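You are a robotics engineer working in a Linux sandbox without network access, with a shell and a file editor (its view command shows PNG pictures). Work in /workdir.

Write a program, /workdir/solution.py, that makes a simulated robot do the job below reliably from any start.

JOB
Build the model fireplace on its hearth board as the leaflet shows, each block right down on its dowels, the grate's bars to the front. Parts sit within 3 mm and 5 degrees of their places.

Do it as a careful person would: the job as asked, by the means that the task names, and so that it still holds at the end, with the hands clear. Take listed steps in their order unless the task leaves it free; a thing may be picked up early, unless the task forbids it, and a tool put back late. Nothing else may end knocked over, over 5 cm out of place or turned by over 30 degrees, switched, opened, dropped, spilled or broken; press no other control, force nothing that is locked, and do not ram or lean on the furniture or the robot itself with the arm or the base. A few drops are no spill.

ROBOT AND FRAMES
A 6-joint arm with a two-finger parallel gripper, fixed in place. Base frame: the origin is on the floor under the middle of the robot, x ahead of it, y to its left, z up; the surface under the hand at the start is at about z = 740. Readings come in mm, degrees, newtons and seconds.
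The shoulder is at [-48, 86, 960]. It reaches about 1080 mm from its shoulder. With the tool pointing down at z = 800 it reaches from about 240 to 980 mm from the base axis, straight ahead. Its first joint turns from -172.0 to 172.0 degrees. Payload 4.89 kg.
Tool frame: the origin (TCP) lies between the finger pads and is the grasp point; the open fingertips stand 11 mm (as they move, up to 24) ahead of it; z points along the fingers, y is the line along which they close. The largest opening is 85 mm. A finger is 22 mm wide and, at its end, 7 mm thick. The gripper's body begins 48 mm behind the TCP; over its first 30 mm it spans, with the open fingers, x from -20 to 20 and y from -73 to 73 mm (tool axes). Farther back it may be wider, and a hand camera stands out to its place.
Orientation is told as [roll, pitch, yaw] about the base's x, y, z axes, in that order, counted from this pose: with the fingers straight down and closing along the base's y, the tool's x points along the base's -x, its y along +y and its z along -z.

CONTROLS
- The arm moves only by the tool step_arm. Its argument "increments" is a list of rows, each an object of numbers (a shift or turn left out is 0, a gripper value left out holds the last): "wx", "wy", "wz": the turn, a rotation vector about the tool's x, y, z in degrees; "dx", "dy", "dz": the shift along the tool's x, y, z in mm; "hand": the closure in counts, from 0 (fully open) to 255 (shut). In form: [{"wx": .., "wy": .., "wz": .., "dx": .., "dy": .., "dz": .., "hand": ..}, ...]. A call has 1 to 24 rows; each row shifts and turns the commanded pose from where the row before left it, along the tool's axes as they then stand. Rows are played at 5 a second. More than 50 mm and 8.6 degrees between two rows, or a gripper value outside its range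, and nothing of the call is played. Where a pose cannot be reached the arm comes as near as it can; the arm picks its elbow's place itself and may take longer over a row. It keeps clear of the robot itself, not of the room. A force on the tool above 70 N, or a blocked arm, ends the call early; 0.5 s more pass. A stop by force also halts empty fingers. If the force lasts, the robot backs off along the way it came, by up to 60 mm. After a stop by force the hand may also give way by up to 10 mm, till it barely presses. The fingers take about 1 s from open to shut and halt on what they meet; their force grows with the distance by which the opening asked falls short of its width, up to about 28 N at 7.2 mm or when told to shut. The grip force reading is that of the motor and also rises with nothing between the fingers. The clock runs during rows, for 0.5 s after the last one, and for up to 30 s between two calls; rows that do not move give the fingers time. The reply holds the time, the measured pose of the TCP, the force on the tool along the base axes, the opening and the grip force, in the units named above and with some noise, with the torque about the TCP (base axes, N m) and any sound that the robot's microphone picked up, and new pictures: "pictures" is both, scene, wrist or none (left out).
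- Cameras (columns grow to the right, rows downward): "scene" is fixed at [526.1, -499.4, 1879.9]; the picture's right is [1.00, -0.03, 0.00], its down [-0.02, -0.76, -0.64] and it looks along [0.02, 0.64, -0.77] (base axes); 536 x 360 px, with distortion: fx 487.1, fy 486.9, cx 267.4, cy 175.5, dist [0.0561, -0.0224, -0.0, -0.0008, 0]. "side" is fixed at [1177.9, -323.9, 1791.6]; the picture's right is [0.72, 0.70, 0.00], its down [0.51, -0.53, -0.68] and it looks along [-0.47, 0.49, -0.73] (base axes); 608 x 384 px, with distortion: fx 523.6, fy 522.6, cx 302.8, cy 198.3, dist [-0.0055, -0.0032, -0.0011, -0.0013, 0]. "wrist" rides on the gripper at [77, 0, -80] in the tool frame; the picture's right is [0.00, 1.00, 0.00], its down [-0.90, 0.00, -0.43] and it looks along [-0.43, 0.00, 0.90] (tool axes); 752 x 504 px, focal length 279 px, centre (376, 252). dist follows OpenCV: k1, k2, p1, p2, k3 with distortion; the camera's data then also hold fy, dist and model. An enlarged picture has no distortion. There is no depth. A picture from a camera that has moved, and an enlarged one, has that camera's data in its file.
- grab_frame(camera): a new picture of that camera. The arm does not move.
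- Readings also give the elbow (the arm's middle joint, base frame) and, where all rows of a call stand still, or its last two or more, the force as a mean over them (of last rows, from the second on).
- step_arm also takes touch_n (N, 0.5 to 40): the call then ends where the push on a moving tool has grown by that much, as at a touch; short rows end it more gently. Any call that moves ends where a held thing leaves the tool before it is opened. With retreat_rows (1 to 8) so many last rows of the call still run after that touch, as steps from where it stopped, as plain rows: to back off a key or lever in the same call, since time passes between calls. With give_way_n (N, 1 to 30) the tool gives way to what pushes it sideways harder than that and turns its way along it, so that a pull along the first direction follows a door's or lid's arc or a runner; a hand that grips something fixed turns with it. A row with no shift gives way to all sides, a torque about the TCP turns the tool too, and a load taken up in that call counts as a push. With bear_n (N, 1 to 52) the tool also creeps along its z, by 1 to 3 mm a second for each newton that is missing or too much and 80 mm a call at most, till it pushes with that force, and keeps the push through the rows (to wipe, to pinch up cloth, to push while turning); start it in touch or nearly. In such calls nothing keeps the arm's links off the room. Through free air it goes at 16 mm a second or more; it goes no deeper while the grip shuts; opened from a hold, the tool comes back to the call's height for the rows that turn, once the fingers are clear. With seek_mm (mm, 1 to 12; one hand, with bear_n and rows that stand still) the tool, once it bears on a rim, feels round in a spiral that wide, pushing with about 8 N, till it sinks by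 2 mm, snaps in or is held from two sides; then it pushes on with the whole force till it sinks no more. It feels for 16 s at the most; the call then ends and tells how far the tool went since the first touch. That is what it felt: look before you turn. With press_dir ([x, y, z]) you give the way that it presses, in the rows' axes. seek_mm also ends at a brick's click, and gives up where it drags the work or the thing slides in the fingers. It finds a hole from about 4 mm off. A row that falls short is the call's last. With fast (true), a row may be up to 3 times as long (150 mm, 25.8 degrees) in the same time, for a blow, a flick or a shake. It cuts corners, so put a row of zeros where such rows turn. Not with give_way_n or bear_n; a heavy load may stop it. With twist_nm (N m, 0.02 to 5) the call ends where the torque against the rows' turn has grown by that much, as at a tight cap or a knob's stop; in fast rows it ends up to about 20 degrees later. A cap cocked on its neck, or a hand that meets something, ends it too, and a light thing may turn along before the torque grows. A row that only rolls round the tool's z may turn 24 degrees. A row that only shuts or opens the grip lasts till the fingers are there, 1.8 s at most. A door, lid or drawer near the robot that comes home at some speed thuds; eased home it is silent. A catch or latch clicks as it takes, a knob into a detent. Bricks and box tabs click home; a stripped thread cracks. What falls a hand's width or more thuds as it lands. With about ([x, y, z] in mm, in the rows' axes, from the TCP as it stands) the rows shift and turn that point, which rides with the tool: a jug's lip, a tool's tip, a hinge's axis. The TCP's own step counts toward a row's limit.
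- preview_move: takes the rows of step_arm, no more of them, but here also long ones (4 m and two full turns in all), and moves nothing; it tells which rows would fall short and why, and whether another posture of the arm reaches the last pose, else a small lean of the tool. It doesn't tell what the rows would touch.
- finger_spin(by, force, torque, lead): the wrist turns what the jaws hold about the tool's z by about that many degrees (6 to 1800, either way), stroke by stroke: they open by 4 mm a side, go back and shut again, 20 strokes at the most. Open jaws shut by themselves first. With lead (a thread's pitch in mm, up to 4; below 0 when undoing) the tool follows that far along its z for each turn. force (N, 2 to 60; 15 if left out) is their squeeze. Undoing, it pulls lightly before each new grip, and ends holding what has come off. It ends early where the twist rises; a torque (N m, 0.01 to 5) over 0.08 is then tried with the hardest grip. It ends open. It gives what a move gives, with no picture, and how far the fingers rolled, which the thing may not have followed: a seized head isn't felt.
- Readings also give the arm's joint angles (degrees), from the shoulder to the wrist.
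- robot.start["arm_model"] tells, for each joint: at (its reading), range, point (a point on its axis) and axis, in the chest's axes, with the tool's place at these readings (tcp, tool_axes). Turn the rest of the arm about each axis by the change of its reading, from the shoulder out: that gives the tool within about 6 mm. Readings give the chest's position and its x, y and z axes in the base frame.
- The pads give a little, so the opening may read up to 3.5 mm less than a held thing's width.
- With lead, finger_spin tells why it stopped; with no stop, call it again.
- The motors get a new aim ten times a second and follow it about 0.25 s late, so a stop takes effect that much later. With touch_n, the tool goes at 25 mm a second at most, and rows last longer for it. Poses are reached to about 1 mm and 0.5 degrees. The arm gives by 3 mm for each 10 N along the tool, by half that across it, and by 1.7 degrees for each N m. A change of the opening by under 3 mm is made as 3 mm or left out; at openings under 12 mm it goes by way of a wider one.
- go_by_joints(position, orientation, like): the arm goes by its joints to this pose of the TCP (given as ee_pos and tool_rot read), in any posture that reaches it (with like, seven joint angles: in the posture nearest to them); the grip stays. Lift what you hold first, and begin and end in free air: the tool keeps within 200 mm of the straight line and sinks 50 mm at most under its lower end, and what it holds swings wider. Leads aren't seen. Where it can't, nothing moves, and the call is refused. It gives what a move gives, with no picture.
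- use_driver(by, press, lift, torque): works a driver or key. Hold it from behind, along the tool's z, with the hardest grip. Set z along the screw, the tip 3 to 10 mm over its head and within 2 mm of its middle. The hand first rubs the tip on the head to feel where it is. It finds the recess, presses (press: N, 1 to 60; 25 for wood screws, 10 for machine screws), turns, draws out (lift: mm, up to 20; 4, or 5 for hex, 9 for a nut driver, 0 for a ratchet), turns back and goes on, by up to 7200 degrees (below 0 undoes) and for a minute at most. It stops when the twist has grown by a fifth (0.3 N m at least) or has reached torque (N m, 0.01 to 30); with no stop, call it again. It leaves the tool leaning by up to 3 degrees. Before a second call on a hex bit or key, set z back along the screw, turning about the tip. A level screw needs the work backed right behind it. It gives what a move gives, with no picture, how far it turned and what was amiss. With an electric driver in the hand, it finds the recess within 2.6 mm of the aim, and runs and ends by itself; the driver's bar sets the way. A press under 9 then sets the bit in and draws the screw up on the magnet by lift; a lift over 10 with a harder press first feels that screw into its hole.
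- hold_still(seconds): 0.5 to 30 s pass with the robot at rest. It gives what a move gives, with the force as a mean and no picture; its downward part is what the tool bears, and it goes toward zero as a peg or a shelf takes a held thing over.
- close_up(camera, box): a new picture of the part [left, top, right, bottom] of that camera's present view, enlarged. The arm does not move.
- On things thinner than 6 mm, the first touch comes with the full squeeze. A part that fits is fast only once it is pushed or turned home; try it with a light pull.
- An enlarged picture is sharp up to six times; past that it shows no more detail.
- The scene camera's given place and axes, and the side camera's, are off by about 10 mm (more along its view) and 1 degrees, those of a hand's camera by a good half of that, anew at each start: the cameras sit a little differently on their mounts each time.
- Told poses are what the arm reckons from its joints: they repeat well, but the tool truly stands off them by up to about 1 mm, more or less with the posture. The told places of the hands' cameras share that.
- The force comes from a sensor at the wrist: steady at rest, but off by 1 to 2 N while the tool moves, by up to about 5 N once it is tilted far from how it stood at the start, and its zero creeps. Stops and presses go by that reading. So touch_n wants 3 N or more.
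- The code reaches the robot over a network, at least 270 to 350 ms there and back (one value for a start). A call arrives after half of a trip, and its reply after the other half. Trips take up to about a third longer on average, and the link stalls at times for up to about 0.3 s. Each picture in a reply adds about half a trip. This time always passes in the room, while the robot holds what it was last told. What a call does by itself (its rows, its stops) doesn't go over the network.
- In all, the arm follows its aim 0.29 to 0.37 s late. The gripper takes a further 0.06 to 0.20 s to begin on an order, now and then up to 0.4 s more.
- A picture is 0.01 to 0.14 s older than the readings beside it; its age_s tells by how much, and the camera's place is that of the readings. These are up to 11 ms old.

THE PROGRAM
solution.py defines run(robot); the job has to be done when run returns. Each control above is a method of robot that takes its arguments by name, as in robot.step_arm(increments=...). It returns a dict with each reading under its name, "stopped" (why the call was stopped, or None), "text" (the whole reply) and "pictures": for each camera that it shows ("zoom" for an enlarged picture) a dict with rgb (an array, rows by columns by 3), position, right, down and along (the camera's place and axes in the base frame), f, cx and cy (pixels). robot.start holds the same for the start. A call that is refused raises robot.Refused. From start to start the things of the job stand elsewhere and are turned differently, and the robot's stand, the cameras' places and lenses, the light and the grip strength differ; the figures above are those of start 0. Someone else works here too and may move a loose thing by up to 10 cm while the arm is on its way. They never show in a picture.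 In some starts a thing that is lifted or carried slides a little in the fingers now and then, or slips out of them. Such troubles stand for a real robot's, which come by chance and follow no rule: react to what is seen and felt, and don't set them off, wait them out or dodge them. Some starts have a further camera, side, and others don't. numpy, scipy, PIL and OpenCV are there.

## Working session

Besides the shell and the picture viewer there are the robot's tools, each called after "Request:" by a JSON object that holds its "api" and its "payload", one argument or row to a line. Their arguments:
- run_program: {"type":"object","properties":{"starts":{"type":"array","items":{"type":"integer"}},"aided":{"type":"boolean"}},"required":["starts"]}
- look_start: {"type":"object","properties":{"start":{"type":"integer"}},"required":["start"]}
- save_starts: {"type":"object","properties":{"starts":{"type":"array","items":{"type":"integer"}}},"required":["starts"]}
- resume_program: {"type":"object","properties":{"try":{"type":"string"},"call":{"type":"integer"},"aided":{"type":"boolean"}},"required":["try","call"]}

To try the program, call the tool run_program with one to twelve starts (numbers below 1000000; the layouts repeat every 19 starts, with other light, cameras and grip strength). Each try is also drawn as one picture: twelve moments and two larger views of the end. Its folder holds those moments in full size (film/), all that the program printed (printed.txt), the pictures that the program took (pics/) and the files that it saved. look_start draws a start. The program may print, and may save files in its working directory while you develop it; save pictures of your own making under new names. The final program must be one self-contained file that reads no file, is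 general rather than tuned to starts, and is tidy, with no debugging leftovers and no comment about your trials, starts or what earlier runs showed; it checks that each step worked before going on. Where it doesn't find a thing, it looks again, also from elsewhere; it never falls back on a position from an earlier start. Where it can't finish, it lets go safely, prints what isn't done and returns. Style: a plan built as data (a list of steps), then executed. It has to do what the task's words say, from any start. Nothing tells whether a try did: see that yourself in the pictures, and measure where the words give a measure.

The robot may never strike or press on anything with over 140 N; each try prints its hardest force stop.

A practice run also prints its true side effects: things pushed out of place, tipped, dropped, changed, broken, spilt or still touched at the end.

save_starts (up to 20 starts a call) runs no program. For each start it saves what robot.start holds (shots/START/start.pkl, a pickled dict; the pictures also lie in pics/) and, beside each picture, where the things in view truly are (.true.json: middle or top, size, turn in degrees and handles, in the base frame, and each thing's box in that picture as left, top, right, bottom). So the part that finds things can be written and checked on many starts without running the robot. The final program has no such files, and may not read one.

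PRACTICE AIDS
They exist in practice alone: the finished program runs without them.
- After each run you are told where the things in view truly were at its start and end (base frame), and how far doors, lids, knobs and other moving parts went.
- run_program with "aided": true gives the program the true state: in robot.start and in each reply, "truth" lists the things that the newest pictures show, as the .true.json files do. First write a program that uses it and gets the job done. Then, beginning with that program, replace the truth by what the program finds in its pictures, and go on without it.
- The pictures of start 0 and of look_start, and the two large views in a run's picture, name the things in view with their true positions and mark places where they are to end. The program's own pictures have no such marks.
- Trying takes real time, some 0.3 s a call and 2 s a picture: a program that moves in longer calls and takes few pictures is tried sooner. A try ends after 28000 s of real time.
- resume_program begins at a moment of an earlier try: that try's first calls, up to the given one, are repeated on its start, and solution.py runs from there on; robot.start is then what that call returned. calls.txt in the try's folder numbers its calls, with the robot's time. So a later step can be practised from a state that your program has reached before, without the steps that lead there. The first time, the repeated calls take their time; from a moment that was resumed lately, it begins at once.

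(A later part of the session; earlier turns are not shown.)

Request:
{"api": "run_program", "payload": {
  "starts": [1000,1001,1002,1003,1004,1005,1006,1007,1008,1009,1010,1011]
}}

```text
start 1000: the program ran to its end; ended at 1035 s after 458 calls; force stops 1, the hardest at 70 N; side effects: none; picture: runs/038_start1000/film.png
truly, at the start (base frame, mm): hearth board middle [593.0, 303.0, 762.0], turned 148.0 degrees; log rack middle [275.0, 597.0, 751.0], turned 110.0 degrees; brick pier middle [381.0, 383.0, 782.0], turned -142.0 degrees; log rack middle [750.0, 190.0, 751.0], turned -133.0 degrees; brick pier middle [778.0, 124.0, 782.0], turned -142.0 degrees; fire grate middle [380.0, 305.0, 750.0], turned -137.0 degrees; chimney breast middle [857.0, 160.0, 779.0], turned 22.0 degrees; brick wall panel middle [442.0, 570.0, 779.0], turned -39.0 degrees; brick lintel middle [949.0, 99.0, 751.0], turned -126.0 degrees; wide chimney block middle [363.0, 493.0, 771.0], turned -10.0 degrees; slim chimney block middle [715.0, 102.0, 772.0], turned -68.0 degrees; chimney coping middle [272.0, 467.0, 749.0], turned -63.0 degrees; chimney pot middle [486.0, 156.0, 751.0], turned -144.0 degrees; leaflet middle [734.0, 423.0, 885.0], turned -45.0 degrees
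truly, at the end (base frame, mm): hearth board middle [593.0, 303.0, 762.0], turned 148.0 degrees; log rack middle [626.0, 265.0, 788.0], turned 148.0 degrees; brick pier middle [517.0, 325.0, 819.0], turned 148.0 degrees; log rack middle [545.0, 315.0, 788.0], turned 148.0 degrees; brick pier middle [646.0, 244.0, 819.0], turned 148.0 degrees; fire grate middle [583.0, 287.0, 787.0], turned 148.0 degrees; chimney breast middle [589.0, 296.0, 816.0], turned 148.0 degrees; brick wall panel middle [570.0, 268.0, 816.0], turned -32.0 degrees; brick lintel middle [582.0, 285.0, 866.0], turned 148.0 degrees; wide chimney block middle [582.0, 285.0, 901.0], turned -32.0 degrees; slim chimney block middle [582.0, 285.0, 957.0], turned -32.0 degrees; chimney coping middle [582.0, 285.0, 991.0], turned -32.0 degrees; chimney pot middle [581.0, 285.0, 1005.0], turned -134.0 degrees; leaflet middle [734.0, 423.0, 885.0], turned -45.0 degrees
truly, parts that move: door lever turns from 0 (shut) to 40 (open) degrees: -0 at the start, -0 to -0 on the way, -0 at the end
The fireplace is built.

start 1001: the program ran to its end; ended at 1022 s after 482 calls; force stops 0; side effects: none; picture: runs/038_start1001/film.png
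truly, at the start (base frame, mm): hearth board middle [619.0, 415.0, 762.0], turned -55.0 degrees; log rack middle [235.0, 557.0, 751.0], turned -74.0 degrees; brick pier middle [463.0, 321.0, 782.0], turned -25.0 degrees; log rack middle [600.0, 221.0, 751.0], turned -169.0 degrees; brick pier middle [757.0, 63.0, 782.0], turned 159.0 degrees; fire grate middle [419.0, 517.0, 750.0], turned -58.0 degrees; chimney breast middle [810.0, 300.0, 779.0], turned -140.0 degrees; brick wall panel middle [487.0, 656.0, 779.0], turned -42.0 degrees; brick lintel middle [977.0, 250.0, 751.0], turned -148.0 degrees; wide chimney block middle [429.0, 585.0, 771.0], turned 134.0 degrees; slim chimney block middle [921.0, 118.0, 772.0], turned -102.0 degrees; chimney coping middle [314.0, 671.0, 749.0], turned 43.0 degrees; chimney pot middle [739.0, 170.0, 751.0], turned 95.0 degrees; leaflet middle [702.0, 602.0, 885.0], turned -47.0 degrees
truly, at the end (base frame, mm): hearth board middle [619.0, 415.0, 762.0], turned -55.0 degrees; log rack middle [606.0, 463.0, 788.0], turned -55.0 degrees; brick pier middle [594.0, 491.0, 819.0], turned -55.0 degrees; log rack middle [660.0, 385.0, 788.0], turned -55.0 degrees; brick pier middle [682.0, 366.0, 819.0], turned 124.0 degrees; fire grate middle [635.0, 426.0, 787.0], turned -55.0 degrees; chimney breast middle [627.0, 420.0, 816.0], turned -55.0 degrees; brick wall panel middle [654.0, 440.0, 816.0], turned -55.0 degrees; brick lintel middle [638.0, 429.0, 866.0], turned 125.0 degrees; wide chimney block middle [639.0, 429.0, 901.0], turned 125.0 degrees; slim chimney block middle [639.0, 429.0, 957.0], turned -55.0 degrees; chimney coping middle [638.0, 429.0, 991.0], turned 125.0 degrees; chimney pot middle [638.0, 429.0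, 1005.0], turned 81.0 degrees; leaflet middle [702.0, 602.0, 885.0], turned -47.0 degrees
truly, parts that move: door lever turns from 0 (shut) to 40 (open) degrees: -0 at the start, -0 to -0 on the way, -0 at the end
The fireplace is built.

start 1002: the program ran to its end; ended at 1002 s after 451 calls; force stops 0; side effects: none; picture: runs/038_start1002/film.png
truly, at the start (base frame, mm): hearth board middle [668.0, 230.0, 762.0], turned -69.0 degrees; log rack middle [487.0, 430.0, 751.0], turned 127.0 degrees; brick pier middle [382.0, 410.0, 782.0], turned -9.0 degrees; log rack middle [510.0, 170.0, 751.0], turned -163.0 degrees; brick pier middle [856.0, -76.0, 782.0], turned 101.0 degrees; fire grate middle [412.0, 310.0, 750.0], turned -179.0 degrees; chimney breast middle [756.0, 3.0, 779.0], turned -162.0 degrees; brick wall panel middle [541.0, 484.0, 779.0], turned -71.0 degrees; brick lintel middle [1020.0, 121.0, 751.0], turned 56.0 degrees; wide chimney block middle [628.0, 536.0, 771.0], turned 118.0 degrees; slim chimney block middle [905.0, -17.0, 772.0], turned 21.0 degrees; chimney coping middle [275.0, 478.0, 749.0], turned 4.0 degrees; chimney pot middle [911.0, -171.0, 751.0], turned -103.0 degrees; leaflet middle [837.0, 351.0, 885.0], turned -43.0 degrees
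truly, at the end (base frame, mm): hearth board middle [668.0, 230.0, 762.0], turned -69.0 degrees; log rack middle [698.0, 192.0, 788.0], turned -70.0 degrees; brick pier middle [716.0, 167.0, 819.0], turned -70.0 degrees; log rack middle [666.0, 280.0, 788.0], turned -69.0 degrees; brick pier middle [662.0, 309.0, 819.0], turned 111.0 degrees; fire grate middle [686.0, 237.0, 787.0], turned -70.0 degrees; chimney breast middle [676.0, 233.0, 816.0], turned -69.0 degrees; brick wall panel middle [707.0, 245.0, 816.0], turned -69.0 degrees; brick lintel middle [688.0, 238.0, 866.0], turned 111.0 degrees; wide chimney block middle [688.0, 238.0, 901.0], turned 111.0 degrees; slim chimney block middle [689.0, 238.0, 957.0], turned 111.0 degrees; chimney coping middle [689.0, 238.0, 991.0], turned -70.0 degrees; chimney pot middle [689.0, 238.0, 1005.0], turned -100.0 degrees; leaflet middle [837.0, 351.0, 885.0], turned -43.0 degrees
truly, parts that move: door lever turns from 0 (shut) to 40 (open) degrees: -0 at the start, -0 to -0 on the way, -0 at the end
The fireplace is built.

start 1003: the program ran to its end; ended at 988 s after 437 calls; force stops 0; side effects: none; picture: runs/038_start1003/film.png
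truly, at the start (base frame, mm): hearth board middle [713.0, 202.0, 762.0], turned -41.0 degrees; log rack middle [489.0, 265.0, 751.0], turned 33.0 degrees; brick pier middle [236.0, 500.0, 782.0], turned -99.0 degrees; log rack middle [889.0, -135.0, 751.0], turned 154.0 degrees; brick pier middle [812.0, 0.0, 782.0], turned 139.0 degrees; fire grate middle [403.0, 283.0, 750.0], turned -125.0 degrees; chimney breast middle [615.0, 65.0, 779.0], turned -125.0 degrees; brick wall panel middle [557.0, 424.0, 779.0], turned -35.0 degrees; brick lintel middle [983.0, 92.0, 751.0], turned -100.0 degrees; wide chimney block middle [482.0, 381.0, 771.0], turned 46.0 degrees; slim chimney block middle [810.0, -90.0, 772.0], turned -17.0 degrees; chimney coping middle [394.0, 527.0, 749.0], turned 92.0 degrees; chimney pot middle [968.0, -128.0, 751.0], turned 27.0 degrees; leaflet middle [799.0, 370.0, 885.0], turned -44.0 degrees; glue bottle middle [431.0, 714.0, 827.0], turned -35.0 degrees
truly, at the end (base frame, mm): hearth board middle [713.0, 202.0, 762.0], turned -41.0 degrees; log rack middle [688.0, 245.0, 788.0], turned -41.0 degrees; brick pier middle [785.0, 169.0, 819.0], turned -41.0 degrees; log rack middle [759.0, 183.0, 788.0], turned -41.0 degrees; brick pier middle [671.0, 270.0, 819.0], turned 139.0 degrees; fire grate middle [726.0, 217.0, 787.0], turned -42.0 degrees; chimney breast middle [719.0, 209.0, 816.0], turned -42.0 degrees; brick wall panel middle [741.0, 234.0, 816.0], turned -41.0 degrees; brick lintel middle [728.0, 219.0, 866.0], turned -41.0 degrees; wide chimney block middle [728.0, 219.0, 901.0], turned -41.0 degrees; slim chimney block middle [728.0, 219.0, 957.0], turned -42.0 degrees; chimney coping middle [728.0, 219.0, 991.0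], turned 138.0 degrees; chimney pot middle [728.0, 219.0, 1005.0], turned 2.0 degrees; leaflet middle [799.0, 370.0, 885.0], turned -44.0 degrees
truly, parts that move: door lever turns from 0 (shut) to 40 (open) degrees: -0 at the start, -0 to -0 on the way, -0 at the end
The fireplace is built.

start 1004: the program ran to its end; ended at 1227 s after 552 calls; force stops 0; side effects: none; picture: runs/038_start1004/film.png
truly, at the start (base frame, mm): hearth board middle [672.0, 294.0, 762.0], turned -53.0 degrees; log rack middle [565.0, 147.0, 751.0], turned -117.0 degrees; brick pier middle [348.0, 432.0, 782.0], turned 162.0 degrees; log rack middle [970.0, -73.0, 751.0], turned 122.0 degrees; brick pier middle [728.0, 35.0, 782.0], turned 164.0 degrees; fire grate middle [373.0, 347.0, 750.0], turned 31.0 degrees; chimney breast middle [632.0, 95.0, 779.0], turned -57.0 degrees; brick wall panel middle [554.0, 512.0, 779.0], turned -37.0 degrees; brick lintel middle [945.0, 163.0, 751.0], turned -103.0 degrees; wide chimney block middle [425.0, 534.0, 771.0], turned -90.0 degrees; slim chimney block middle [865.0, 38.0, 772.0], turned 20.0 degrees; chimney coping middle [454.0, 301.0, 749.0], turned -137.0 degrees; chimney pot middle [815.0, -13.0, 751.0], turned -5.0 degrees; leaflet middle [788.0, 450.0, 885.0], turned -44.0 degrees
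truly, at the end (base frame, mm): hearth board middle [672.0, 294.0, 762.0], turned -53.0 degrees; log rack middle [656.0, 341.0, 788.0], turned -54.0 degrees; brick pier middle [644.0, 368.0, 819.0], turned 126.0 degrees; log rack middle [711.0, 267.0, 788.0], turned -53.0 degrees; brick pier middle [735.0, 246.0, 819.0], turned 126.0 degrees; fire grate middle [687.0, 306.0, 787.0], turned -53.0 degrees; chimney breast middle [679.0, 299.0, 816.0], turned -54.0 degrees; brick wall panel middle [705.0, 319.0, 816.0], turned -54.0 degrees; brick lintel middle [689.0, 307.0, 866.0], turned -53.0 degrees; wide chimney block middle [689.0, 307.0, 901.0], turned -54.0 degrees; slim chimney block middle [689.0, 307.0, 957.0], turned -54.0 degrees; chimney coping middle [689.0, 307.0, 991.0], turned -54.0 degrees; chimney pot middle [689.0, 307.0, 1005.0], turned 1.0 degrees; leaflet middle [788.0, 450.0, 885.0], turned -44.0 degrees
truly, parts that move: door lever turns from 0 (shut) to 40 (open) degrees: -0 at the start, -0 to -0 on the way, -0 at the end
The fireplace is built.

start 1005: the program ran to its end; ended at 983 s after 450 calls; force stops 0; side effects: none; picture: runs/038_start1005/film.png
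truly, at the start (base frame, mm): hearth board middle [629.0, 431.0, 762.0], turned -53.0 degrees; log rack middle [393.0, 371.0, 751.0], turned 138.0 degrees; brick pier middle [478.0, 618.0, 782.0], turned 64.0 degrees; log rack middle [785.0, 17.0, 751.0], turned 154.0 degrees; brick pier middle [777.0, 113.0, 782.0], turned -4.0 degrees; fire grate middle [294.0, 622.0, 750.0], turned -133.0 degrees; chimney breast middle [531.0, 312.0, 779.0], turned -12.0 degrees; brick wall panel middle [399.0, 722.0, 779.0], turned -48.0 degrees; brick lintel middle [870.0, 238.0, 751.0], turned 129.0 degrees; wide chimney block middle [382.0, 640.0, 771.0], turned 79.0 degrees; slim chimney block middle [854.0, 91.0, 772.0], turned 121.0 degrees; chimney coping middle [311.0, 725.0, 749.0], turned 100.0 degrees; chimney pot middle [566.0, 239.0, 751.0], turned -156.0 degrees; leaflet middle [734.0, 565.0, 885.0], turned -45.0 degrees
truly, at the end (base frame, mm): hearth board middle [629.0, 431.0, 762.0], turned -53.0 degrees; log rack middle [614.0, 478.0, 788.0], turned -53.0 degrees; brick pier middle [693.0, 384.0, 819.0], turned 128.0 degrees; log rack middle [670.0, 402.0, 788.0], turned -53.0 degrees; brick pier middle [601.0, 505.0, 819.0], turned -53.0 degrees; fire grate middle [645.0, 443.0, 787.0], turned -53.0 degrees; chimney breast middle [636.0, 436.0, 816.0], turned -53.0 degrees; brick wall panel middle [662.0, 457.0, 816.0], turned -53.0 degrees; brick lintel middle [648.0, 444.0, 866.0], turned 127.0 degrees; wide chimney block middle [648.0, 444.0, 901.0], turned 127.0 degrees; slim chimney block middle [648.0, 444.0, 957.0], turned 127.0 degrees; chimney coping middle [648.0, 444.0, 991.0], turned 127.0 degrees; chimney pot middle [648.0, 444.0, 1005.0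], turned -163.0 degrees; leaflet middle [734.0, 565.0, 885.0], turned -45.0 degrees
truly, parts that move: door lever turns from 0 (shut) to 40 (open) degrees: -0 at the start, -0 to -0 on the way, -0 at the end
The fireplace is built.

start 1006: the program ran to its end; ended at 1032 s after 465 calls; force stops 0; side effects: none; picture: runs/038_start1006/film.png
truly, at the start (base frame, mm): hearth board middle [696.0, 319.0, 762.0], turned -43.0 degrees; log rack middle [398.0, 560.0, 751.0], turned 88.0 degrees; brick pier middle [468.0, 535.0, 782.0], turned 118.0 degrees; log rack middle [585.0, 226.0, 751.0], turned 110.0 degrees; brick pier middle [919.0, -65.0, 782.0], turned 76.0 degrees; fire grate middle [518.0, 383.0, 750.0], turned -128.0 degrees; chimney breast middle [840.0, 29.0, 779.0], turned 104.0 degrees; brick wall panel middle [595.0, 664.0, 779.0], turned -30.0 degrees; brick lintel middle [1057.0, 188.0, 751.0], turned -72.0 degrees; wide chimney block middle [521.0, 475.0, 771.0], turned 168.0 degrees; slim chimney block middle [886.0, 135.0, 772.0], turned 73.0 degrees; chimney coping middle [333.0, 464.0, 749.0], turned 153.0 degrees; chimney pot middle [644.0, 144.0, 751.0], turned 85.0 degrees
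truly, at the end (base frame, mm): hearth board middle [697.0, 319.0, 762.0], turned -43.0 degrees; log rack middle [742.0, 299.0, 788.0], turned -43.0 degrees; brick pier middle [656.0, 388.0, 819.0], turned 138.0 degrees; log rack middle [672.0, 363.0, 788.0], turned -43.0 degrees; brick pier middle [768.0, 284.0, 819.0], turned 137.0 degrees; fire grate middle [710.0, 334.0, 787.0], turned -43.0 degrees; chimney breast middle [703.0, 325.0, 816.0], turned -43.0 degrees; brick wall panel middle [725.0, 350.0, 816.0], turned -43.0 degrees; brick lintel middle [712.0, 337.0, 866.0], turned -43.0 degrees; wide chimney block middle [712.0, 337.0, 901.0], turned 137.0 degrees; slim chimney block middle [712.0, 337.0, 957.0], turned 137.0 degrees; chimney coping middle [712.0, 337.0, 991.0], turned 137.0 degrees; chimney pot middle [712.0, 336.0, 1005.0], turned 85.0 degrees; leaflet middle [830.0, 475.0, 885.0], turned -46.0 degrees
truly, parts that move: door lever turns from 0 (shut) to 40 (open) degrees: -0 at the start, -0 to -0 on the way, -0 at the end
The fireplace is built.

start 1007: the program ran to its end; ended at 945 s after 425 calls; force stops 0; side effects: none; picture: runs/038_start1007/film.png
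truly, at the start (base frame, mm): hearth board middle [591.0, 389.0, 762.0], turned -44.0 degrees; log rack middle [330.0, 663.0, 751.0], turned 171.0 degrees; brick pier middle [273.0, 636.0, 782.0], turned 40.0 degrees; log rack middle [420.0, 360.0, 751.0], turned -128.0 degrees; brick pier middle [862.0, 95.0, 782.0], turned 170.0 degrees; fire grate middle [247.0, 515.0, 750.0], turned -63.0 degrees; chimney breast middle [763.0, 281.0, 779.0], turned 107.0 degrees; brick wall panel middle [440.0, 720.0, 779.0], turned -37.0 degrees; brick lintel middle [921.0, 257.0, 751.0], turned 1.0 degrees; wide chimney block middle [371.0, 580.0, 771.0], turned 170.0 degrees; slim chimney block middle [739.0, 173.0, 772.0], turned -69.0 degrees; chimney coping middle [465.0, 534.0, 749.0], turned -44.0 degrees; chimney pot middle [539.0, 200.0, 751.0], turned 52.0 degrees
truly, at the end (base frame, mm): hearth board middle [591.0, 390.0, 762.0], turned -44.0 degrees; log rack middle [636.0, 367.0, 788.0], turned -44.0 degrees; brick pier middle [661.0, 352.0, 819.0], turned -45.0 degrees; log rack middle [567.0, 434.0, 788.0], turned -44.0 degrees; brick pier middle [552.0, 459.0, 819.0], turned 136.0 degrees; fire grate middle [604.0, 403.0, 787.0], turned -45.0 degrees; chimney breast middle [597.0, 396.0, 816.0], turned -44.0 degrees; brick wall panel middle [620.0, 420.0, 816.0], turned -44.0 degrees; brick lintel middle [606.0, 406.0, 866.0], turned -45.0 degrees; wide chimney block middle [606.0, 406.0, 901.0], turned 135.0 degrees; slim chimney block middle [606.0, 406.0, 957.0], turned -44.0 degrees; chimney coping middle [606.0, 406.0, 991.0], turned -44.0 degrees; chimney pot middle [606.0, 406.0, 1005.0], turned 57.0 degrees; leaflet middle [682.0, 543.0, 885.0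], turned -47.0 degrees
The fireplace is built.

start 1008: the program ran to its end; ended at 950 s after 431 calls; force stops 0; side effects: none; picture: runs/038_start1008/film.png
truly, at the start (base frame, mm): hearth board middle [628.0, 223.0, 762.0], turned -42.0 degrees; log rack middle [467.0, 344.0, 751.0], turned -130.0 degrees; brick pier middle [488.0, 128.0, 782.0], turned 67.0 degrees; log rack middle [570.0, 121.0, 751.0], turned -163.0 degrees; brick pier middle [689.0, 18.0, 782.0], turned 170.0 degrees; fire grate middle [465.0, 410.0, 750.0], turned -65.0 degrees; chimney breast middle [741.0, -41.0, 779.0], turned 165.0 degrees; brick wall panel middle [584.0, 527.0, 779.0], turned -42.0 degrees; brick lintel middle [965.0, 26.0, 751.0], turned -17.0 degrees; wide chimney block middle [409.0, 276.0, 771.0], turned -169.0 degrees; slim chimney block middle [876.0, -46.0, 772.0], turned -89.0 degrees; chimney coping middle [398.0, 382.0, 749.0], turned -118.0 degrees; chimney pot middle [663.0, -102.0, 751.0], turned 36.0 degrees; glue bottle middle [396.0, 679.0, 827.0], turned -35.0 degrees; door lever middle [-59.0, 396.0, 1021.0], turned to -0.0 degrees (shut 0.0, open 40.0)
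truly, at the end (base frame, mm): hearth board middle [628.0, 223.0, 762.0], turned -42.0 degrees; log rack middle [603.0, 267.0, 788.0], turned -41.0 degrees; brick pier middle [699.0, 189.0, 819.0], turned 138.0 degrees; log rack middle [672.0, 204.0, 788.0], turned -42.0 degrees; brick pier middle [586.0, 291.0, 819.0], turned 138.0 degrees; fire grate middle [642.0, 238.0, 787.0], turned -42.0 degrees; chimney breast middle [633.0, 229.0, 816.0], turned -42.0 degrees; brick wall panel middle [656.0, 254.0, 816.0], turned -42.0 degrees; brick lintel middle [642.0, 240.0, 866.0], turned -42.0 degrees; wide chimney block middle [642.0, 240.0, 901.0], turned 138.0 degrees; slim chimney block middle [642.0, 240.0, 957.0], turned -42.0 degrees; chimney coping middle [642.0, 241.0, 991.0], turned -42.0 degrees; chimney pot middle [642.0, 240.0, 1005.0], turned 35.0 degrees; leaflet middle [785.0, 313.0, 885.0], turned -45.0 degrees
truly, parts that move: door lever turns from 0 (shut) to 40 (open) degrees: -0 at the start, -0 to -0 on the way, -0 at the end
The fireplace is built.

start 1009: the program ran to its end; ended at 1231 s after 545 calls; force stops 0; side effects: none; picture: runs/038_start1009/film.png
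truly, at the start (base frame, mm): hearth board middle [590.0, 239.0, 762.0], turned -44.0 degrees; log rack middle [558.0, 101.0, 751.0], turned -21.0 degrees; brick pier middle [385.0, 256.0, 782.0], turned -54.0 degrees; log rack middle [674.0, -92.0, 751.0], turned -131.0 degrees; brick pier middle [808.0, -204.0, 782.0], turned 59.0 degrees; fire grate middle [300.0, 360.0, 750.0], turned -50.0 degrees; chimney breast middle [704.0, -8.0, 779.0], turned -122.0 degrees; brick wall panel middle [463.0, 546.0, 779.0], turned -46.0 degrees; brick lintel middle [940.0, 69.0, 751.0], turned -169.0 degrees; wide chimney block middle [364.0, 490.0, 771.0], turned 125.0 degrees; slim chimney block middle [800.0, 9.0, 772.0], turned 21.0 degrees; chimney coping middle [224.0, 412.0, 749.0], turned 133.0 degrees; chimney pot middle [752.0, -111.0, 751.0], turned 114.0 degrees; leaflet middle [737.0, 357.0, 885.0], turned -47.0 degrees
truly, at the end (base frame, mm): hearth board middle [590.0, 239.0, 762.0], turned -44.0 degrees; log rack middle [567.0, 284.0, 788.0], turned -44.0 degrees; brick pier middle [550.0, 308.0, 819.0], turned -44.0 degrees; log rack middle [634.0, 219.0, 788.0], turned -44.0 degrees; brick pier middle [660.0, 202.0, 819.0], turned 135.0 degrees; fire grate middle [604.0, 254.0, 787.0], turned -44.0 degrees; chimney breast middle [596.0, 245.0, 816.0], turned -44.0 degrees; brick wall panel middle [619.0, 269.0, 816.0], turned -44.0 degrees; brick lintel middle [605.0, 255.0, 866.0], turned 136.0 degrees; wide chimney block middle [605.0, 255.0, 901.0], turned 136.0 degrees; slim chimney block middle [605.0, 255.0, 957.0], turned -44.0 degrees; chimney coping middle [606.0, 255.0, 991.0], turned 136.0 degrees; chimney pot middle [606.0, 255.0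, 1005.0], turned 100.0 degrees; leaflet middle [737.0, 357.0, 885.0], turned -47.0 degrees
truly, parts that move: door lever turns from 0 (shut) to 40 (open) degrees: -0 at the start, -0 to -0 on the way, -0 at the end
The fireplace is built.

start 1010: the program ran to its end; ended at 1242 s after 589 calls; force stops 0; side effects: none; picture: runs/038_start1010/film.png
truly, at the start (base frame, mm): hearth board middle [691.0, 308.0, 762.0], turned 113.0 degrees; log rack middle [443.0, 697.0, 751.0], turned -51.0 degrees; brick pier middle [437.0, 559.0, 782.0], turned 161.0 degrees; log rack middle [899.0, 122.0, 751.0], turned 18.0 degrees; brick pier middle [890.0, 42.0, 782.0], turned -170.0 degrees; fire grate middle [476.0, 501.0, 750.0], turned 171.0 degrees; chimney breast middle [762.0, 80.0, 779.0], turned -134.0 degrees; brick wall panel middle [590.0, 650.0, 779.0], turned -35.0 degrees; brick lintel middle [1086.0, 211.0, 751.0], turned -43.0 degrees; wide chimney block middle [586.0, 510.0, 771.0], turned -21.0 degrees; slim chimney block middle [950.0, 190.0, 772.0], turned -134.0 degrees; chimney coping middle [376.0, 602.0, 749.0], turned 166.0 degrees; chimney pot middle [1042.0, 165.0, 751.0], turned -98.0 degrees
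truly, at the end (base frame, mm): hearth board middle [692.0, 308.0, 762.0], turned 113.0 degrees; log rack middle [697.0, 257.0, 788.0], turned 113.0 degrees; brick pier middle [701.0, 229.0, 819.0], turned 114.0 degrees; log rack middle [658.0, 344.0, 788.0], turned 113.0 degrees; brick pier middle [641.0, 369.0, 819.0], turned 113.0 degrees; fire grate middle [674.0, 301.0, 787.0], turned 113.0 degrees; chimney breast middle [684.0, 304.0, 816.0], turned 113.0 degrees; brick wall panel middle [653.0, 291.0, 816.0], turned -67.0 degrees; brick lintel middle [671.0, 299.0, 866.0], turned -67.0 degrees; wide chimney block middle [671.0, 299.0, 901.0], turned -67.0 degrees; slim chimney block middle [671.0, 299.0, 957.0], turned -67.0 degrees; chimney coping middle [671.0, 299.0, 991.0], turned 113.0 degrees; chimney pot middle [672.0, 299.0, 1005.0], turned -118.0 degrees; leaflet middle [855.0, 467.0, 885.0], turned -51.0 degrees
truly, parts that move: door lever turns from 0 (shut) to 40 (open) degrees: -0 at the start, -0 to -0 on the way, -0 at the end
The fireplace is built.

start 1011: the program ran to its end; ended at 1187 s after 533 calls; force stops 0; side effects: none; picture: runs/038_start1011/film.png
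truly, at the start (base frame, mm): hearth board middle [564.0, 302.0, 762.0], turned -55.0 degrees; log rack middle [509.0, 117.0, 751.0], turned -132.0 degrees; brick pier middle [274.0, 417.0, 782.0], turned 27.0 degrees; log rack middle [556.0, 59.0, 751.0], turned 128.0 degrees; brick pier middle [797.0, -10.0, 782.0], turned 143.0 degrees; fire grate middle [320.0, 461.0, 750.0], turned -110.0 degrees; chimney breast middle [393.0, 266.0, 779.0], turned -177.0 degrees; brick wall panel middle [436.0, 620.0, 779.0], turned -21.0 degrees; brick lintel middle [814.0, 142.0, 751.0], turned -44.0 degrees; wide chimney block middle [389.0, 512.0, 771.0], turned 172.0 degrees; slim chimney block middle [744.0, 88.0, 772.0], turned -107.0 degrees; chimney coping middle [328.0, 370.0, 749.0], turned 53.0 degrees; chimney pot middle [873.0, 220.0, 751.0], turned 102.0 degrees; glue bottle middle [325.0, 820.0, 827.0], turned -35.0 degrees; leaflet middle [713.0, 452.0, 885.0], turned -43.0 degrees
truly, at the end (base frame, mm): hearth board middle [564.0, 302.0, 762.0], turned -55.0 degrees; log rack middle [551.0, 350.0, 788.0], turned -55.0 degrees; brick pier middle [626.0, 252.0, 819.0], turned -56.0 degrees; log rack middle [605.0, 272.0, 788.0], turned -55.0 degrees; brick pier middle [540.0, 378.0, 819.0], turned 125.0 degrees; fire grate middle [580.0, 314.0, 787.0], turned -55.0 degrees; chimney breast middle [572.0, 307.0, 816.0], turned -55.0 degrees; brick wall panel middle [599.0, 326.0, 816.0], turned -55.0 degrees; brick lintel middle [583.0, 315.0, 866.0], turned -55.0 degrees; wide chimney block middle [584.0, 315.0, 901.0], turned 125.0 degrees; slim chimney block middle [584.0, 315.0, 957.0], turned -56.0 degrees; chimney coping middle [584.0, 315.0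, 991.0], turned 125.0 degrees; chimney pot middle [584.0, 315.0, 1005.0], turned 28.0 degrees; leaflet middle [713.0, 452.0, 885.0], turned -43.0 degrees
truly, parts that move: door lever turns from 0 (shut) to 40 (open) degrees: -0 at the start, -0 to -0 on the way, -0 at the end
The fireplace is built.
```

```bash
cd /workdir; cat tmp/t17.py; ls runs/038_start1000 | head; grep -n -i "force on\|70 N\|blocked\|stopp" runs/038_start1000/calls.txt | head -20; head -c 1500 runs/038_start1000/calls.txt
```

```text
exec(open('/workdir/tmp/dev.py').read())
for r in sys.argv[1:]:
    d=load(sorted(glob.glob(r+'/n*_end.pkl'))[-1]); T=d['truth']
    h=[t for t in T if t['name']=='hearth board'][0]; H=pose(*h['centre'][:2],740,rz=h['yaw'])
    print(r, 'est-true hearth', numbers(inverse(H)@d['hearth']))
    for t in T:
        print('  ',t['name'].ljust(20),apply(inverse(H),t['centre']),t['size'],round(wrapped(t['yaw']-h['yaw']),1),t['tilt'], {k:v for k,v in t.items() if k not in('name','centre','size','yaw','tilt','box','boxes')} if r==sys.argv[1] else '')
calls.txt
film
film.png
pics
printed.txt
solution.py
1 1.3 s step_arm
2 3.0 s step_arm
3 3.4 s close_up
4 6.2 s step_arm
5 6.7 s close_up
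6 9.5 s step_arm
7 9.8 s close_up
8 13.5 s step_arm
9 15.9 s step_arm
10 16.3 s close_up
11 18.8 s step_arm
12 19.1 s close_up
13 21.6 s step_arm
14 22.0 s close_up
15 24.5 s step_arm
16 24.9 s close_up
17 30.6 s step_arm
18 31.0 s close_up
19 33.4 s step_arm
20 33.8 s close_up
21 36.0 s step_arm
22 36.4 s close_up
23 38.7 s step_arm
24 39.0 s close_up
25 49.5 s step_arm
26 49.8 s close_up
27 53.7 s step_arm
28 54.0 s close_up
29 57.9 s step_arm
30 58.3 s close_up
31 60.3 s step_arm
32 60.7 s close_up
33 64.1 s step_arm
34 64.5 s close_up
35 68.3 s step_arm
36 68.7 s close_up
37 85.1 s step_arm
38 85.4 s close_up
39 87.5 s step_arm
40 90.6 s step_arm
41 90.9 s close_up
42 92.6 s step_arm
43 95.2 s step_arm
44 97.2 s step_arm
45 97.6 s close_up
46 99.5 s step_arm
47 105.4 s step_arm
48 105.8 s close_up
49 106.9 s close_up
50 108.5 s step_arm
51 111.1 s step_arm
52 112.3 s step_arm
53 113.5 s step_arm
54 117.2 s step_arm
55 118.8 s step_arm
56 120.5 s step_arm
57 120.8 s close_up
58 127.5 s step_arm
59 128.9 s step_arm
60 129.3 s close_up
61 131.0 s step_arm
62 134.0 s step_arm
63 134.4 s close_up
64 136.3 s step_arm
65 138.7 s step_arm
66 140.4 s step_arm
67 140.8 s close_up
68 142.7 s step_arm
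69 154.5 s step_arm
70 154.9 s close_up
71 156.0 s close_up
72 157.6 s step_arm
73 160.1 s step_arm
74 161.5 s step_arm
75 162.5 s step_arm
76 163.6 s step_arm
77 169.5 s step_arm
78 171.0 s step_arm
79
```

View /workdir/runs/038_start1000/film.png

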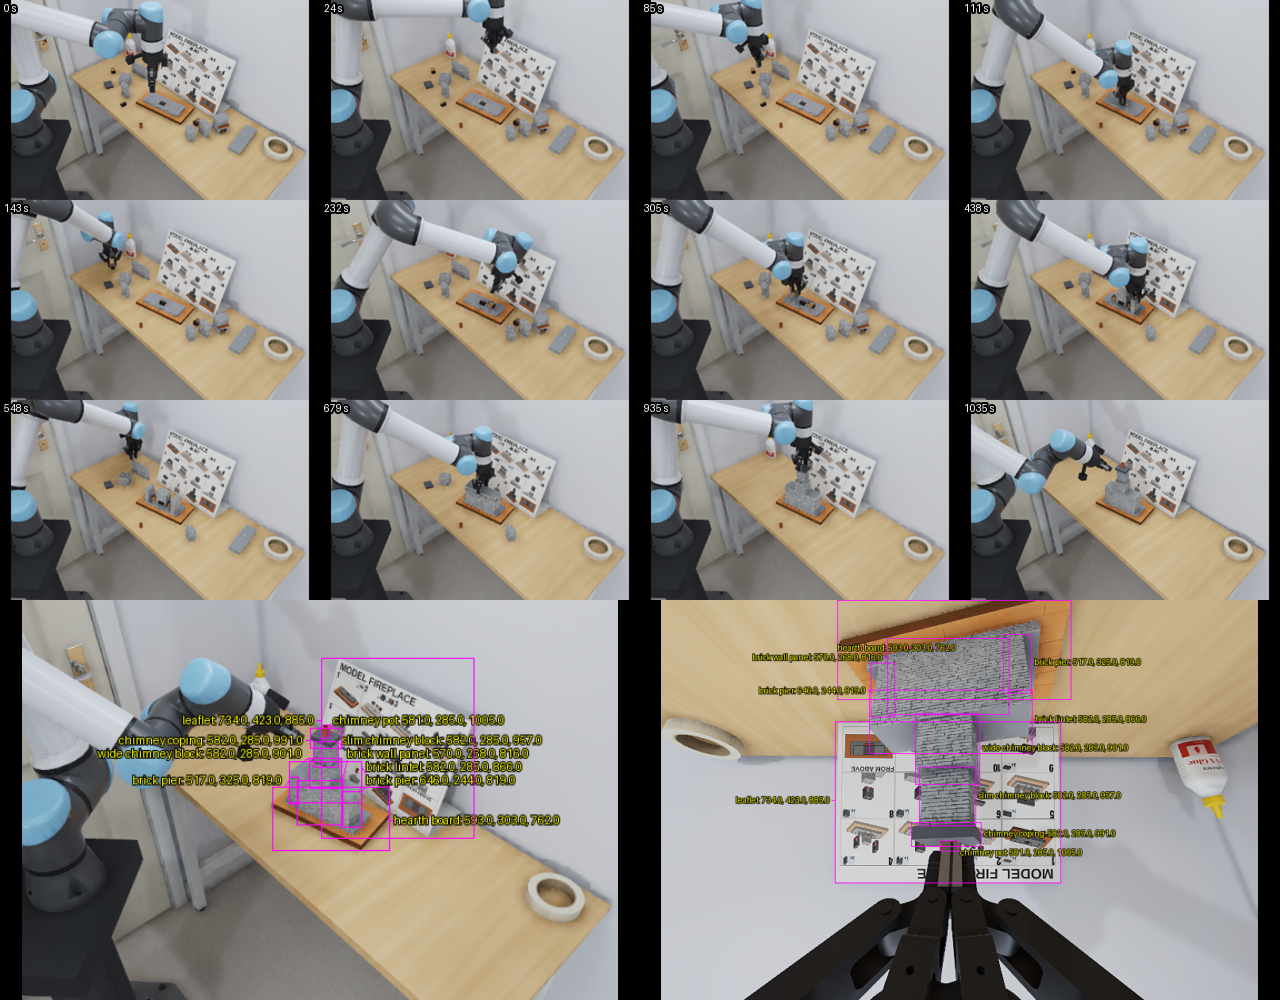

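```bash
cd /workdir && awk 'NF>4' runs/038_start1000/calls.txt | head; ls runs/038_start1000/pics | head -8; ls runs/038_start1000/pics | wc -l; ls runs/038_start1000/film; cat runs/038_start1000/printed.txt; cat src/30_arm.py
```

```text
000_scene.json
000_scene.png
000_side.json
000_side.png
000_wrist.json
000_wrist.png
003_zoom.json
003_zoom.png
254
00_0s.png
01_24s.png
02_85s.png
03_111s.png
04_143s.png
05_232s.png
06_305s.png
07_438s.png
08_548s.png
09_679s.png
10_935s.png
11_1035s.png
The fireplace is built.
# ---------------------------------------------------------------- the arm

OPEN = 85.2
CAMERA = np.array([76.0, 0.0, -81.0])
CAMERA_HOUSING = Boxes.of(box(46, 99, -24, 24, -135, -64))

# The reach that is kept in hand: more for a goal, since it is still corrected by sight, than on the way.
TO_PLAN, TO_PASS = 7.0, 3.0

# How far the first joint may turn with the wrist still clear of the robot's own body.
AHEAD = 92.0


def tip_length(width):
    """How far the fingertips stand ahead of the TCP at an opening."""
    return float(np.interp(width, [0, 18, 35, 45, 55, 65, 75, OPEN],
                           [24.0, 24.3, 23.2, 21.9, 20.0, 17.7, 14.7, 11.0]))


@functools.lru_cache(maxsize=None)
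def hand_shape(shut, wide):
    """The gripper in the tool's frame, as the fingers go between two openings."""
    tip, back, inner, outer = tip_length(shut), tip_length(wide), shut / 2, wide / 2
    knuckle = np.interp(wide, [0, 30, 65, OPEN], [64, 68, 71, 77])
    finger = [box(-11, 11, inner, outer + 7.5, back - 20, tip),
              box(-9, 9, inner, outer + 13, back - 37, tip - 12),
              box(-20, 20, inner, outer + 31, -60, tip - 37)]
    body = [box(-24, 24, -knuckle, knuckle, -110, -48), box(-66, 46, -46, 46, -290, -78)]
    slant = pose(y=outer + 32, z=tip - 50, rx=np.degrees(np.arcsin((knuckle - outer - 32) / 47)))
    fingers = [Solid("hand", corners(b), pose(rz=turn)) for b in finger for turn in (0, 180)]
    levers = [Solid("hand", corners(box(-15, 15, -14, 0, -47, 0)), pose(rz=turn) @ slant) for turn in (0, 180)]
    return Kind("hand", (0, 0, 0), fingers + levers + [Solid("hand", corners(b)) for b in body])


class Kinematics:
    """Closed-form posture of the arm, with its lengths taken from the robot's own model."""

    def __init__(self, start):
        model = start["arm_model"]
        points, axes = np.array(model["point"]) + start["chest position"], np.array(model["axis"])
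        self.origin = points[0]
        self.upper, self.fore = (np.linalg.norm(np.cross(points[a] - points[b], axes[1]))
                                 for a, b in [(1, 3), (3, 4)])
        self.link = (points[6] - points[5]) @ -axes[5]
        self.offset = (points[5] - points[0]) @ axes[1]
        self.tool = (np.array(start["ee_pos"]) - points[5]) @ axes[6]
        self.roll_limit = model["range"][6][1]

    def posture(self, t):
        """The first and last joints' angles, the places of the others, and what is to spare to the limits."""
        wrist = t[:3, 3] - self.tool * t[:3, 2]
        rel = wrist - self.origin
        radius = np.hypot(rel[0], rel[1])
        turn = np.arctan2(rel[1], rel[0]) - np.arcsin(min(self.offset / radius, 1))
        across = np.array([-np.sin(turn), np.cos(turn), 0.0])
        link = unit(np.cross(t[:3, 2], across))
        reach = wrist - self.link * link - self.offset * across - self.origin
        length = np.linalg.norm(reach)
        roll = np.degrees(np.arctan2(link @ t[:3, 1], -link @ t[:3, 0]))
        along = (self.upper ** 2 - self.fore ** 2 + length ** 2) / (2 * length)
        elbow = (along * reach + np.sqrt(max(self.upper ** 2 - along ** 2, 0)) * np.cross(reach, across)) / length
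        spare = min(radius - 2 * self.offset, (length - 240) / 6, self.upper + self.fore - length,
                    AHEAD - abs(np.degrees(turn)), 300 * (0.89 - abs(across @ t[:3, 2])),
                    2 * (self.roll_limit - abs(roll)))
        return dict(turn=np.degrees(turn), roll=roll, across=across, spare=spare, joints=[
            self.origin + elbow, self.origin + reach, wrist - self.link * link, wrist])

    def reaches(self, t, spare=TO_PLAN):
        return self.posture(t)["spare"] > spare

    def links(self, t):
        """Boxes round the forearm, the wrist and the camera."""
        posture = self.posture(t)
        poses, halves = np.tile(np.eye(4), (3, 1, 1)), np.full((3, 3), 58.0)
        for k, (a, b) in enumerate(itertools.pairwise(posture["joints"])):
            along = unit(b - a)
            side = unit(np.cross(along, posture["across"] if k != 1 else [0, 0, 1]))
            poses[k, :3] = np.stack([along, side, np.cross(along, side), (a + b) / 2], 1)
            halves[k, 0] += np.linalg.norm(b - a) / 2
        return Boxes.joined([Boxes(poses, halves), CAMERA_HOUSING.at(t)])

    def span(self, a, b):
        """Two poses as rows for tool_poses, turned the way round that the last joint allows."""
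        before, after = (posture["turn"] - posture["roll"] for posture in map(self.posture, (a, b)))
        first = np.r_[a[:3, 3], tool_angles(a)]
        change = np.r_[b[:3, 3] - a[:3, 3], wrapped(tool_angles(b) - first[3:])]
        change[3] = after - before + wrapped(change[3] - after + before)
        return np.array([first, first + change])

    @staticmethod
    def rows(stops, step):
        """How many of the arm's rows it takes from each stop to the next."""
        change = np.diff(stops, axis=0)
        return np.maximum(np.linalg.norm(change[:, :3], axis=1) / step, np.abs(change[:, 3:]).sum(1) / 8.2)

    def through(self, stops, step):
        """Evenly spaced poses through rows for tool_poses; None if any is out of reach."""
        marks = np.r_[0, np.cumsum(self.rows(stops, step) + 1e-6)]
        evenly = np.linspace(0, marks[-1], int(marks[-1]) + 2)[1:]
        path = list(tool_poses(np.stack([np.interp(evenly, marks, column) for column in stops.T], 1)))
        rolls = [p["roll"] for p in itertools.takewhile(lambda p: p["spare"] > TO_PASS, map(self.posture, path))]
        return path if len(rolls) == len(path) and (np.abs(np.diff(rolls)) < 90).all() else None

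    def sweep(self, a, b, step=40.0):
        return self.through(self.span(a, b), step)


class Arm:
    """Turns poses into rows, and keeps track of the commanded pose and of the grip."""

    def __init__(self, robot):
        self.robot = robot
        self.kinematics = Kinematics(robot.start)
        self.reading = robot.start
        self.aim = self.at

    @property
    def at(self):
        roll, pitch, yaw = self.reading["tool_rot"]
        return tool_pose(self.reading["ee_pos"], yaw, -pitch, roll)

    @property
    def width(self):
        return self.reading["width"]

    def _call(self, rows, **options):
        try:
            self.reading = self.robot.step_arm(increments=rows, **options)
        except self.robot.Refused as refusal:
            raise Trouble(f"a move was refused: {refusal}") from refusal
        return self.reading["stopped"]

    def play(self, path, **options):
        """Go through the poses. Returns why the arm stopped early, or None."""
        start = self.aim
        for first in range(0, len(path), 24):
            aim, rows = self.aim, []
            for target in path[first:first + 24]:
                row = numbers(inverse(aim) @ target).round(1)
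                aim = aim @ pose(*row)
                rows.append(dict(zip(("dx", "dy", "dz", "wx", "wy", "wz"), row.tolist())))
            stopped = self._call(rows, **options)
            if stopped or apart(aim, self.at)[0] > 20:
                self.aim = self.at
                return stopped or "the arm fell short"
            self.aim = aim
        drift = numbers(inverse(self.aim) @ self.at)
        self.aim = self.aim @ pose(*(drift * min(0.4, apart(start, self.aim)[0] / 300)))
        return None

    def line(self, target, step=40.0):
        path = self.kinematics.sweep(self.aim, target, step)
        if path is None:
            raise Trouble("a pose is out of reach")
        return path

    def follow(self, path, **options):
        """Go through poses in free air."""
        if path is None:
            raise Trouble("there is no free way for the hand")
        stopped = self.play(path, **options)
        if stopped:
            raise Trouble(stopped)

    def go(self, target, step=40.0):
        self.follow(self.line(target, step))

    def lower(self, depth, force=4.0, step=1.0):
        """Go straight down till the push has grown by a force. Returns whether it did."""
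        start, before = self.aim, self.at
        stopped = self.play(self.line(raised(start, -depth), step), touch_n=force)
        sunk = before[2, 3] - self.at[2, 3]
        if stopped:
            self.aim = raised(start, -sunk)
        elif sunk < depth - 1.5:
            self.go(raised(start, -sunk))
        return bool(stopped)

    def settle(self, target, point):
        """Come down to a pose and, making up for the play in the joints, set a held point right over its place."""
        self.follow(self.line(raised(target, 2), 3), touch_n=8)
        self.follow([self.aim @ inverse(self.at) @ target], touch_n=8)
        for tolerance in np.arange(0.35, 0.8, 0.06):
            error = (apply(target, point) - apply(self.at, point)) * [1, 1, 0]
            note("settle", None, None, np.linalg.norm(error), numbers(inverse(self.at) @ target))
            if np.linalg.norm(error) < tolerance:
                return
            self.follow([moved(self.aim, 0.7 * error)], touch_n=8)

    def set_width(self, width):
        counts = int(np.clip(round((OPEN - width) * 255 / OPEN), 0, 255))
        self._call([dict(hand=counts)])
```

```bash
cd /workdir && cat tmp/hooks.py; cat tmp/sum.py; grep -l "force" runs/03[5-7]_*/printed.txt | head
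```

```text
import pickle, time, traceback, io, sys
_said=["fall","something has been moved"]; import warnings; warnings.simplefilter("ignore")
_log=open('log.txt','w'); _n=[0]
_View_init=View.__init__
def _vi(self,camera,picture,hand=None):
    _View_init(self,camera,picture,hand); self.picture=picture; self.w=round(_B.arm.width)
View.__init__=_vi
def note_sure(t,s): t.sure=s
def _pack(v):
    p={k:v.picture[k] for k in('position','right','down','along','f','cx','cy')}
    p['jpg']=cv2.imencode('.png',v.picture['rgb'])[1]
    return p,(v.w,v.hand.pose)
def note(tag,view=None,thing=None,value=0,vec=()):
    _n[0]+=1
    tr=''
    if thing is not None and _B.truth and tag!='lookout':
        pts=thing.kind.points if thing.kind.name!='hearth board' else HEARTH.points
        mid=apply(thing.pose,(pts.min(0)+pts.max(0))/2)
        c=[t for t in _B.truth if t['name'].endswith(thing.kind.name)]
        if c:
            t=min(c,key=lambda t:np.linalg.norm(t['centre']-mid))
            tr='true-est(tool) %s yaw %.0f tilt %s'%(np.round((t['centre']-mid)@_B.arm.at[:3,:3],1).tolist(),(t['yaw']-heading(thing.pose[:,0])+90)%180-90,t['tilt'])
    print(f'{_n[0]:3d} c{_B.calls if _B else 0} {tag:10s} {float(value):.2f}',np.round(np.array(vec,float),1).tolist(),tr,file=_log,flush=True)
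    if tag.startswith("TROUBLE") and tag[8:] not in _said: _said.append(tag[8:]); print('c%d'%_B.calls,tag[8:70])
    if view is not None and len(view if isinstance(view,list) else [0]):
        vs=view if isinstance(view,list) else [view]; cam=vs[0].camera
        pickle.dump(dict(views=[_pack(v) for v in vs],kind=thing and thing.kind.name,pose=thing and thing.pose,mount=cam.mount,zoom=cam.zoom,wood=cam.wood,hearth=_B.room.hearth.pose,done=[s.name for s in _B.done],truth=_B.truth,
            clutter=[(s.own,s.frame) for t in _B.room.fixtures if t.kind.name=='clutter' for s in t.kind.solids],
            things=[(t.kind.name,t.pose,t.kind.size) for t in _B.room.things()]),open(f'n{_n[0]:03d}_{tag}.pkl','wb'))
_B=None; _CAP=[1000,3300]; _T0=time.time()
class _Capped(BaseException): pass
_bi=Builder.__init__
def _merge(new):
    T=_B.truth=list(_B.truth or []); fresh=[]
    for t in new:
        same=[x for x in T if x['name']==t['name'] and not any(x is f for f in fresh)]
        full=len([x for x in T if x['name']==t['name']])>=(2 if t['name'] in('log rack','brick pier') else 1)
        if same:
            x=min(same,key=lambda x:np.linalg.norm(np.subtract(x['centre'],t['centre'])))
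            if full or np.linalg.norm(np.subtract(x['centre'],t['centre']))<12: T[:]=[y for y in T if y is not x]
        T.append(t); fresh.append(t)
class _Count:
    def __init__(s,r): s.r=r
    def __getattr__(s,k):
        v=getattr(s.r,k)
        if k in('step_arm','close_up','grab_frame','hold_still'):
            def f(**kw):
                _B.calls+=1
                if _B.calls>_CAP[0] or time.time()-_T0>_CAP[1]: raise _Capped
                out=v(**kw)
                if out.get('truth'): _merge(out['truth'])
                if out.get('stopped') and 'as much as was asked' not in out['stopped']: print('    stop c%d:'%_B.calls,out['stopped'][:110],np.round(numbers(inverse(_B.room.hearth.pose)@_B.in_hand().pose)[:3]) if _B.load else '',file=_log,flush=True)
                return out
            return f
        return v
def _binit(self,robot,plan):
    global _B; _B=self; self.calls=0; self.truth=None; _bi(self,_Count(robot),plan)
Builder.__init__=_binit
_run=run
def run(robot):
    t0=time.time()
    if 'arm_model' in robot.start: pickle.dump({k:robot.start[k] for k in('arm_model','chest position','ee_pos')},open('start.pkl','wb'))
    try: _run(robot)
    except _Capped: print('CAPPED, done',len(_B.done))
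    except Exception: traceback.print_exc(file=_log); _log.flush(); print('EXC',sys.exc_info()[1])
    print('calls',_B.calls,'t',_B.arm.reading['time_s'],'real',round(time.time()-t0))
import sys,re
for d in sys.argv[1:]:
    print('==',d); line=''
    for l in open(d+'/log.txt'):
        m=re.match(r'\s*(\d+) c(\d+) (.*?) +(-?[\d.]+) (\[.*?\])(.*)',l)
        if not m:
            if 'stop' in l or 'Error' in l: line+=' !'+l.strip()[:110].replace('the held thing left the tool','LEFT')
            continue
        n,c,tag,val,vec,tr=m.groups(); vec=eval(vec); val=float(val); tr=tr.replace('true-est(tool)','').replace('yaw','y').replace('tilt','t').replace(', ',' ')
        e=[float(x) for x in re.findall(r'-?[\d.]+',tr)]
        if tag=='held':
            if any(vec) or val<.4 or (e and max(map(abs,e[:3]))>1.5): line+=f' held#{n} {val} ({vec[0]} {vec[2]} {vec[4]}){tr}'
        elif tag=='push': line+=f' p{val:.0f}:{vec[0]}'+(f'^{vec[3]}' if len(vec)>3 and vec[3]-vec[0]>0.65 else '')+(f'@{vec[1]},{vec[2]}' if any(vec[1:3]) else '')
        elif tag=='settle': line+='.' if val>=0.4 else ':'
        elif tag=='stand': line+=f' stand {vec[0]}'
        elif tag=='press': line+=f' PRESS{val:.0f} {vec}'
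        elif tag=='hearth':
            if max(map(abs,vec))>1 or val<0.45: line+=f' HEARTH#{n} {val} {vec[:2]}'
        elif tag=='pre':
            if val<0.7: line+=f' PRE#{n} {val}'
        elif tag=='placed':
            if val<0.6 or max(map(abs,vec[:6]))>1.5: line+=f' PLACED#{n} {val} {vec[:2]+vec[5:]}'
        elif tag=='lookout':
            if val>0: line+=f' LOOK#{n} {vec}'
        elif tag=='survey':
            line+=f' S#{n}:{val:.0f}/{min(vec+[10])}'
        elif tag=='calibrated': line+=f' cal {val} {min(vec[-6:])}'
        elif tag.startswith('TROUBLE'): line+=' '+tag[:50]
        elif tag.startswith('=='): print(line); line=f'c{c} {tag[3:15]}'+('' if val else ' (shift)')
        elif tag not in('grip','gripped'): line+=f' {tag}#{n} {val} {vec}'
    print(line)
runs/036_start343/printed.txt
runs/037_start351/printed.txt
runs/037_start355/printed.txt
```

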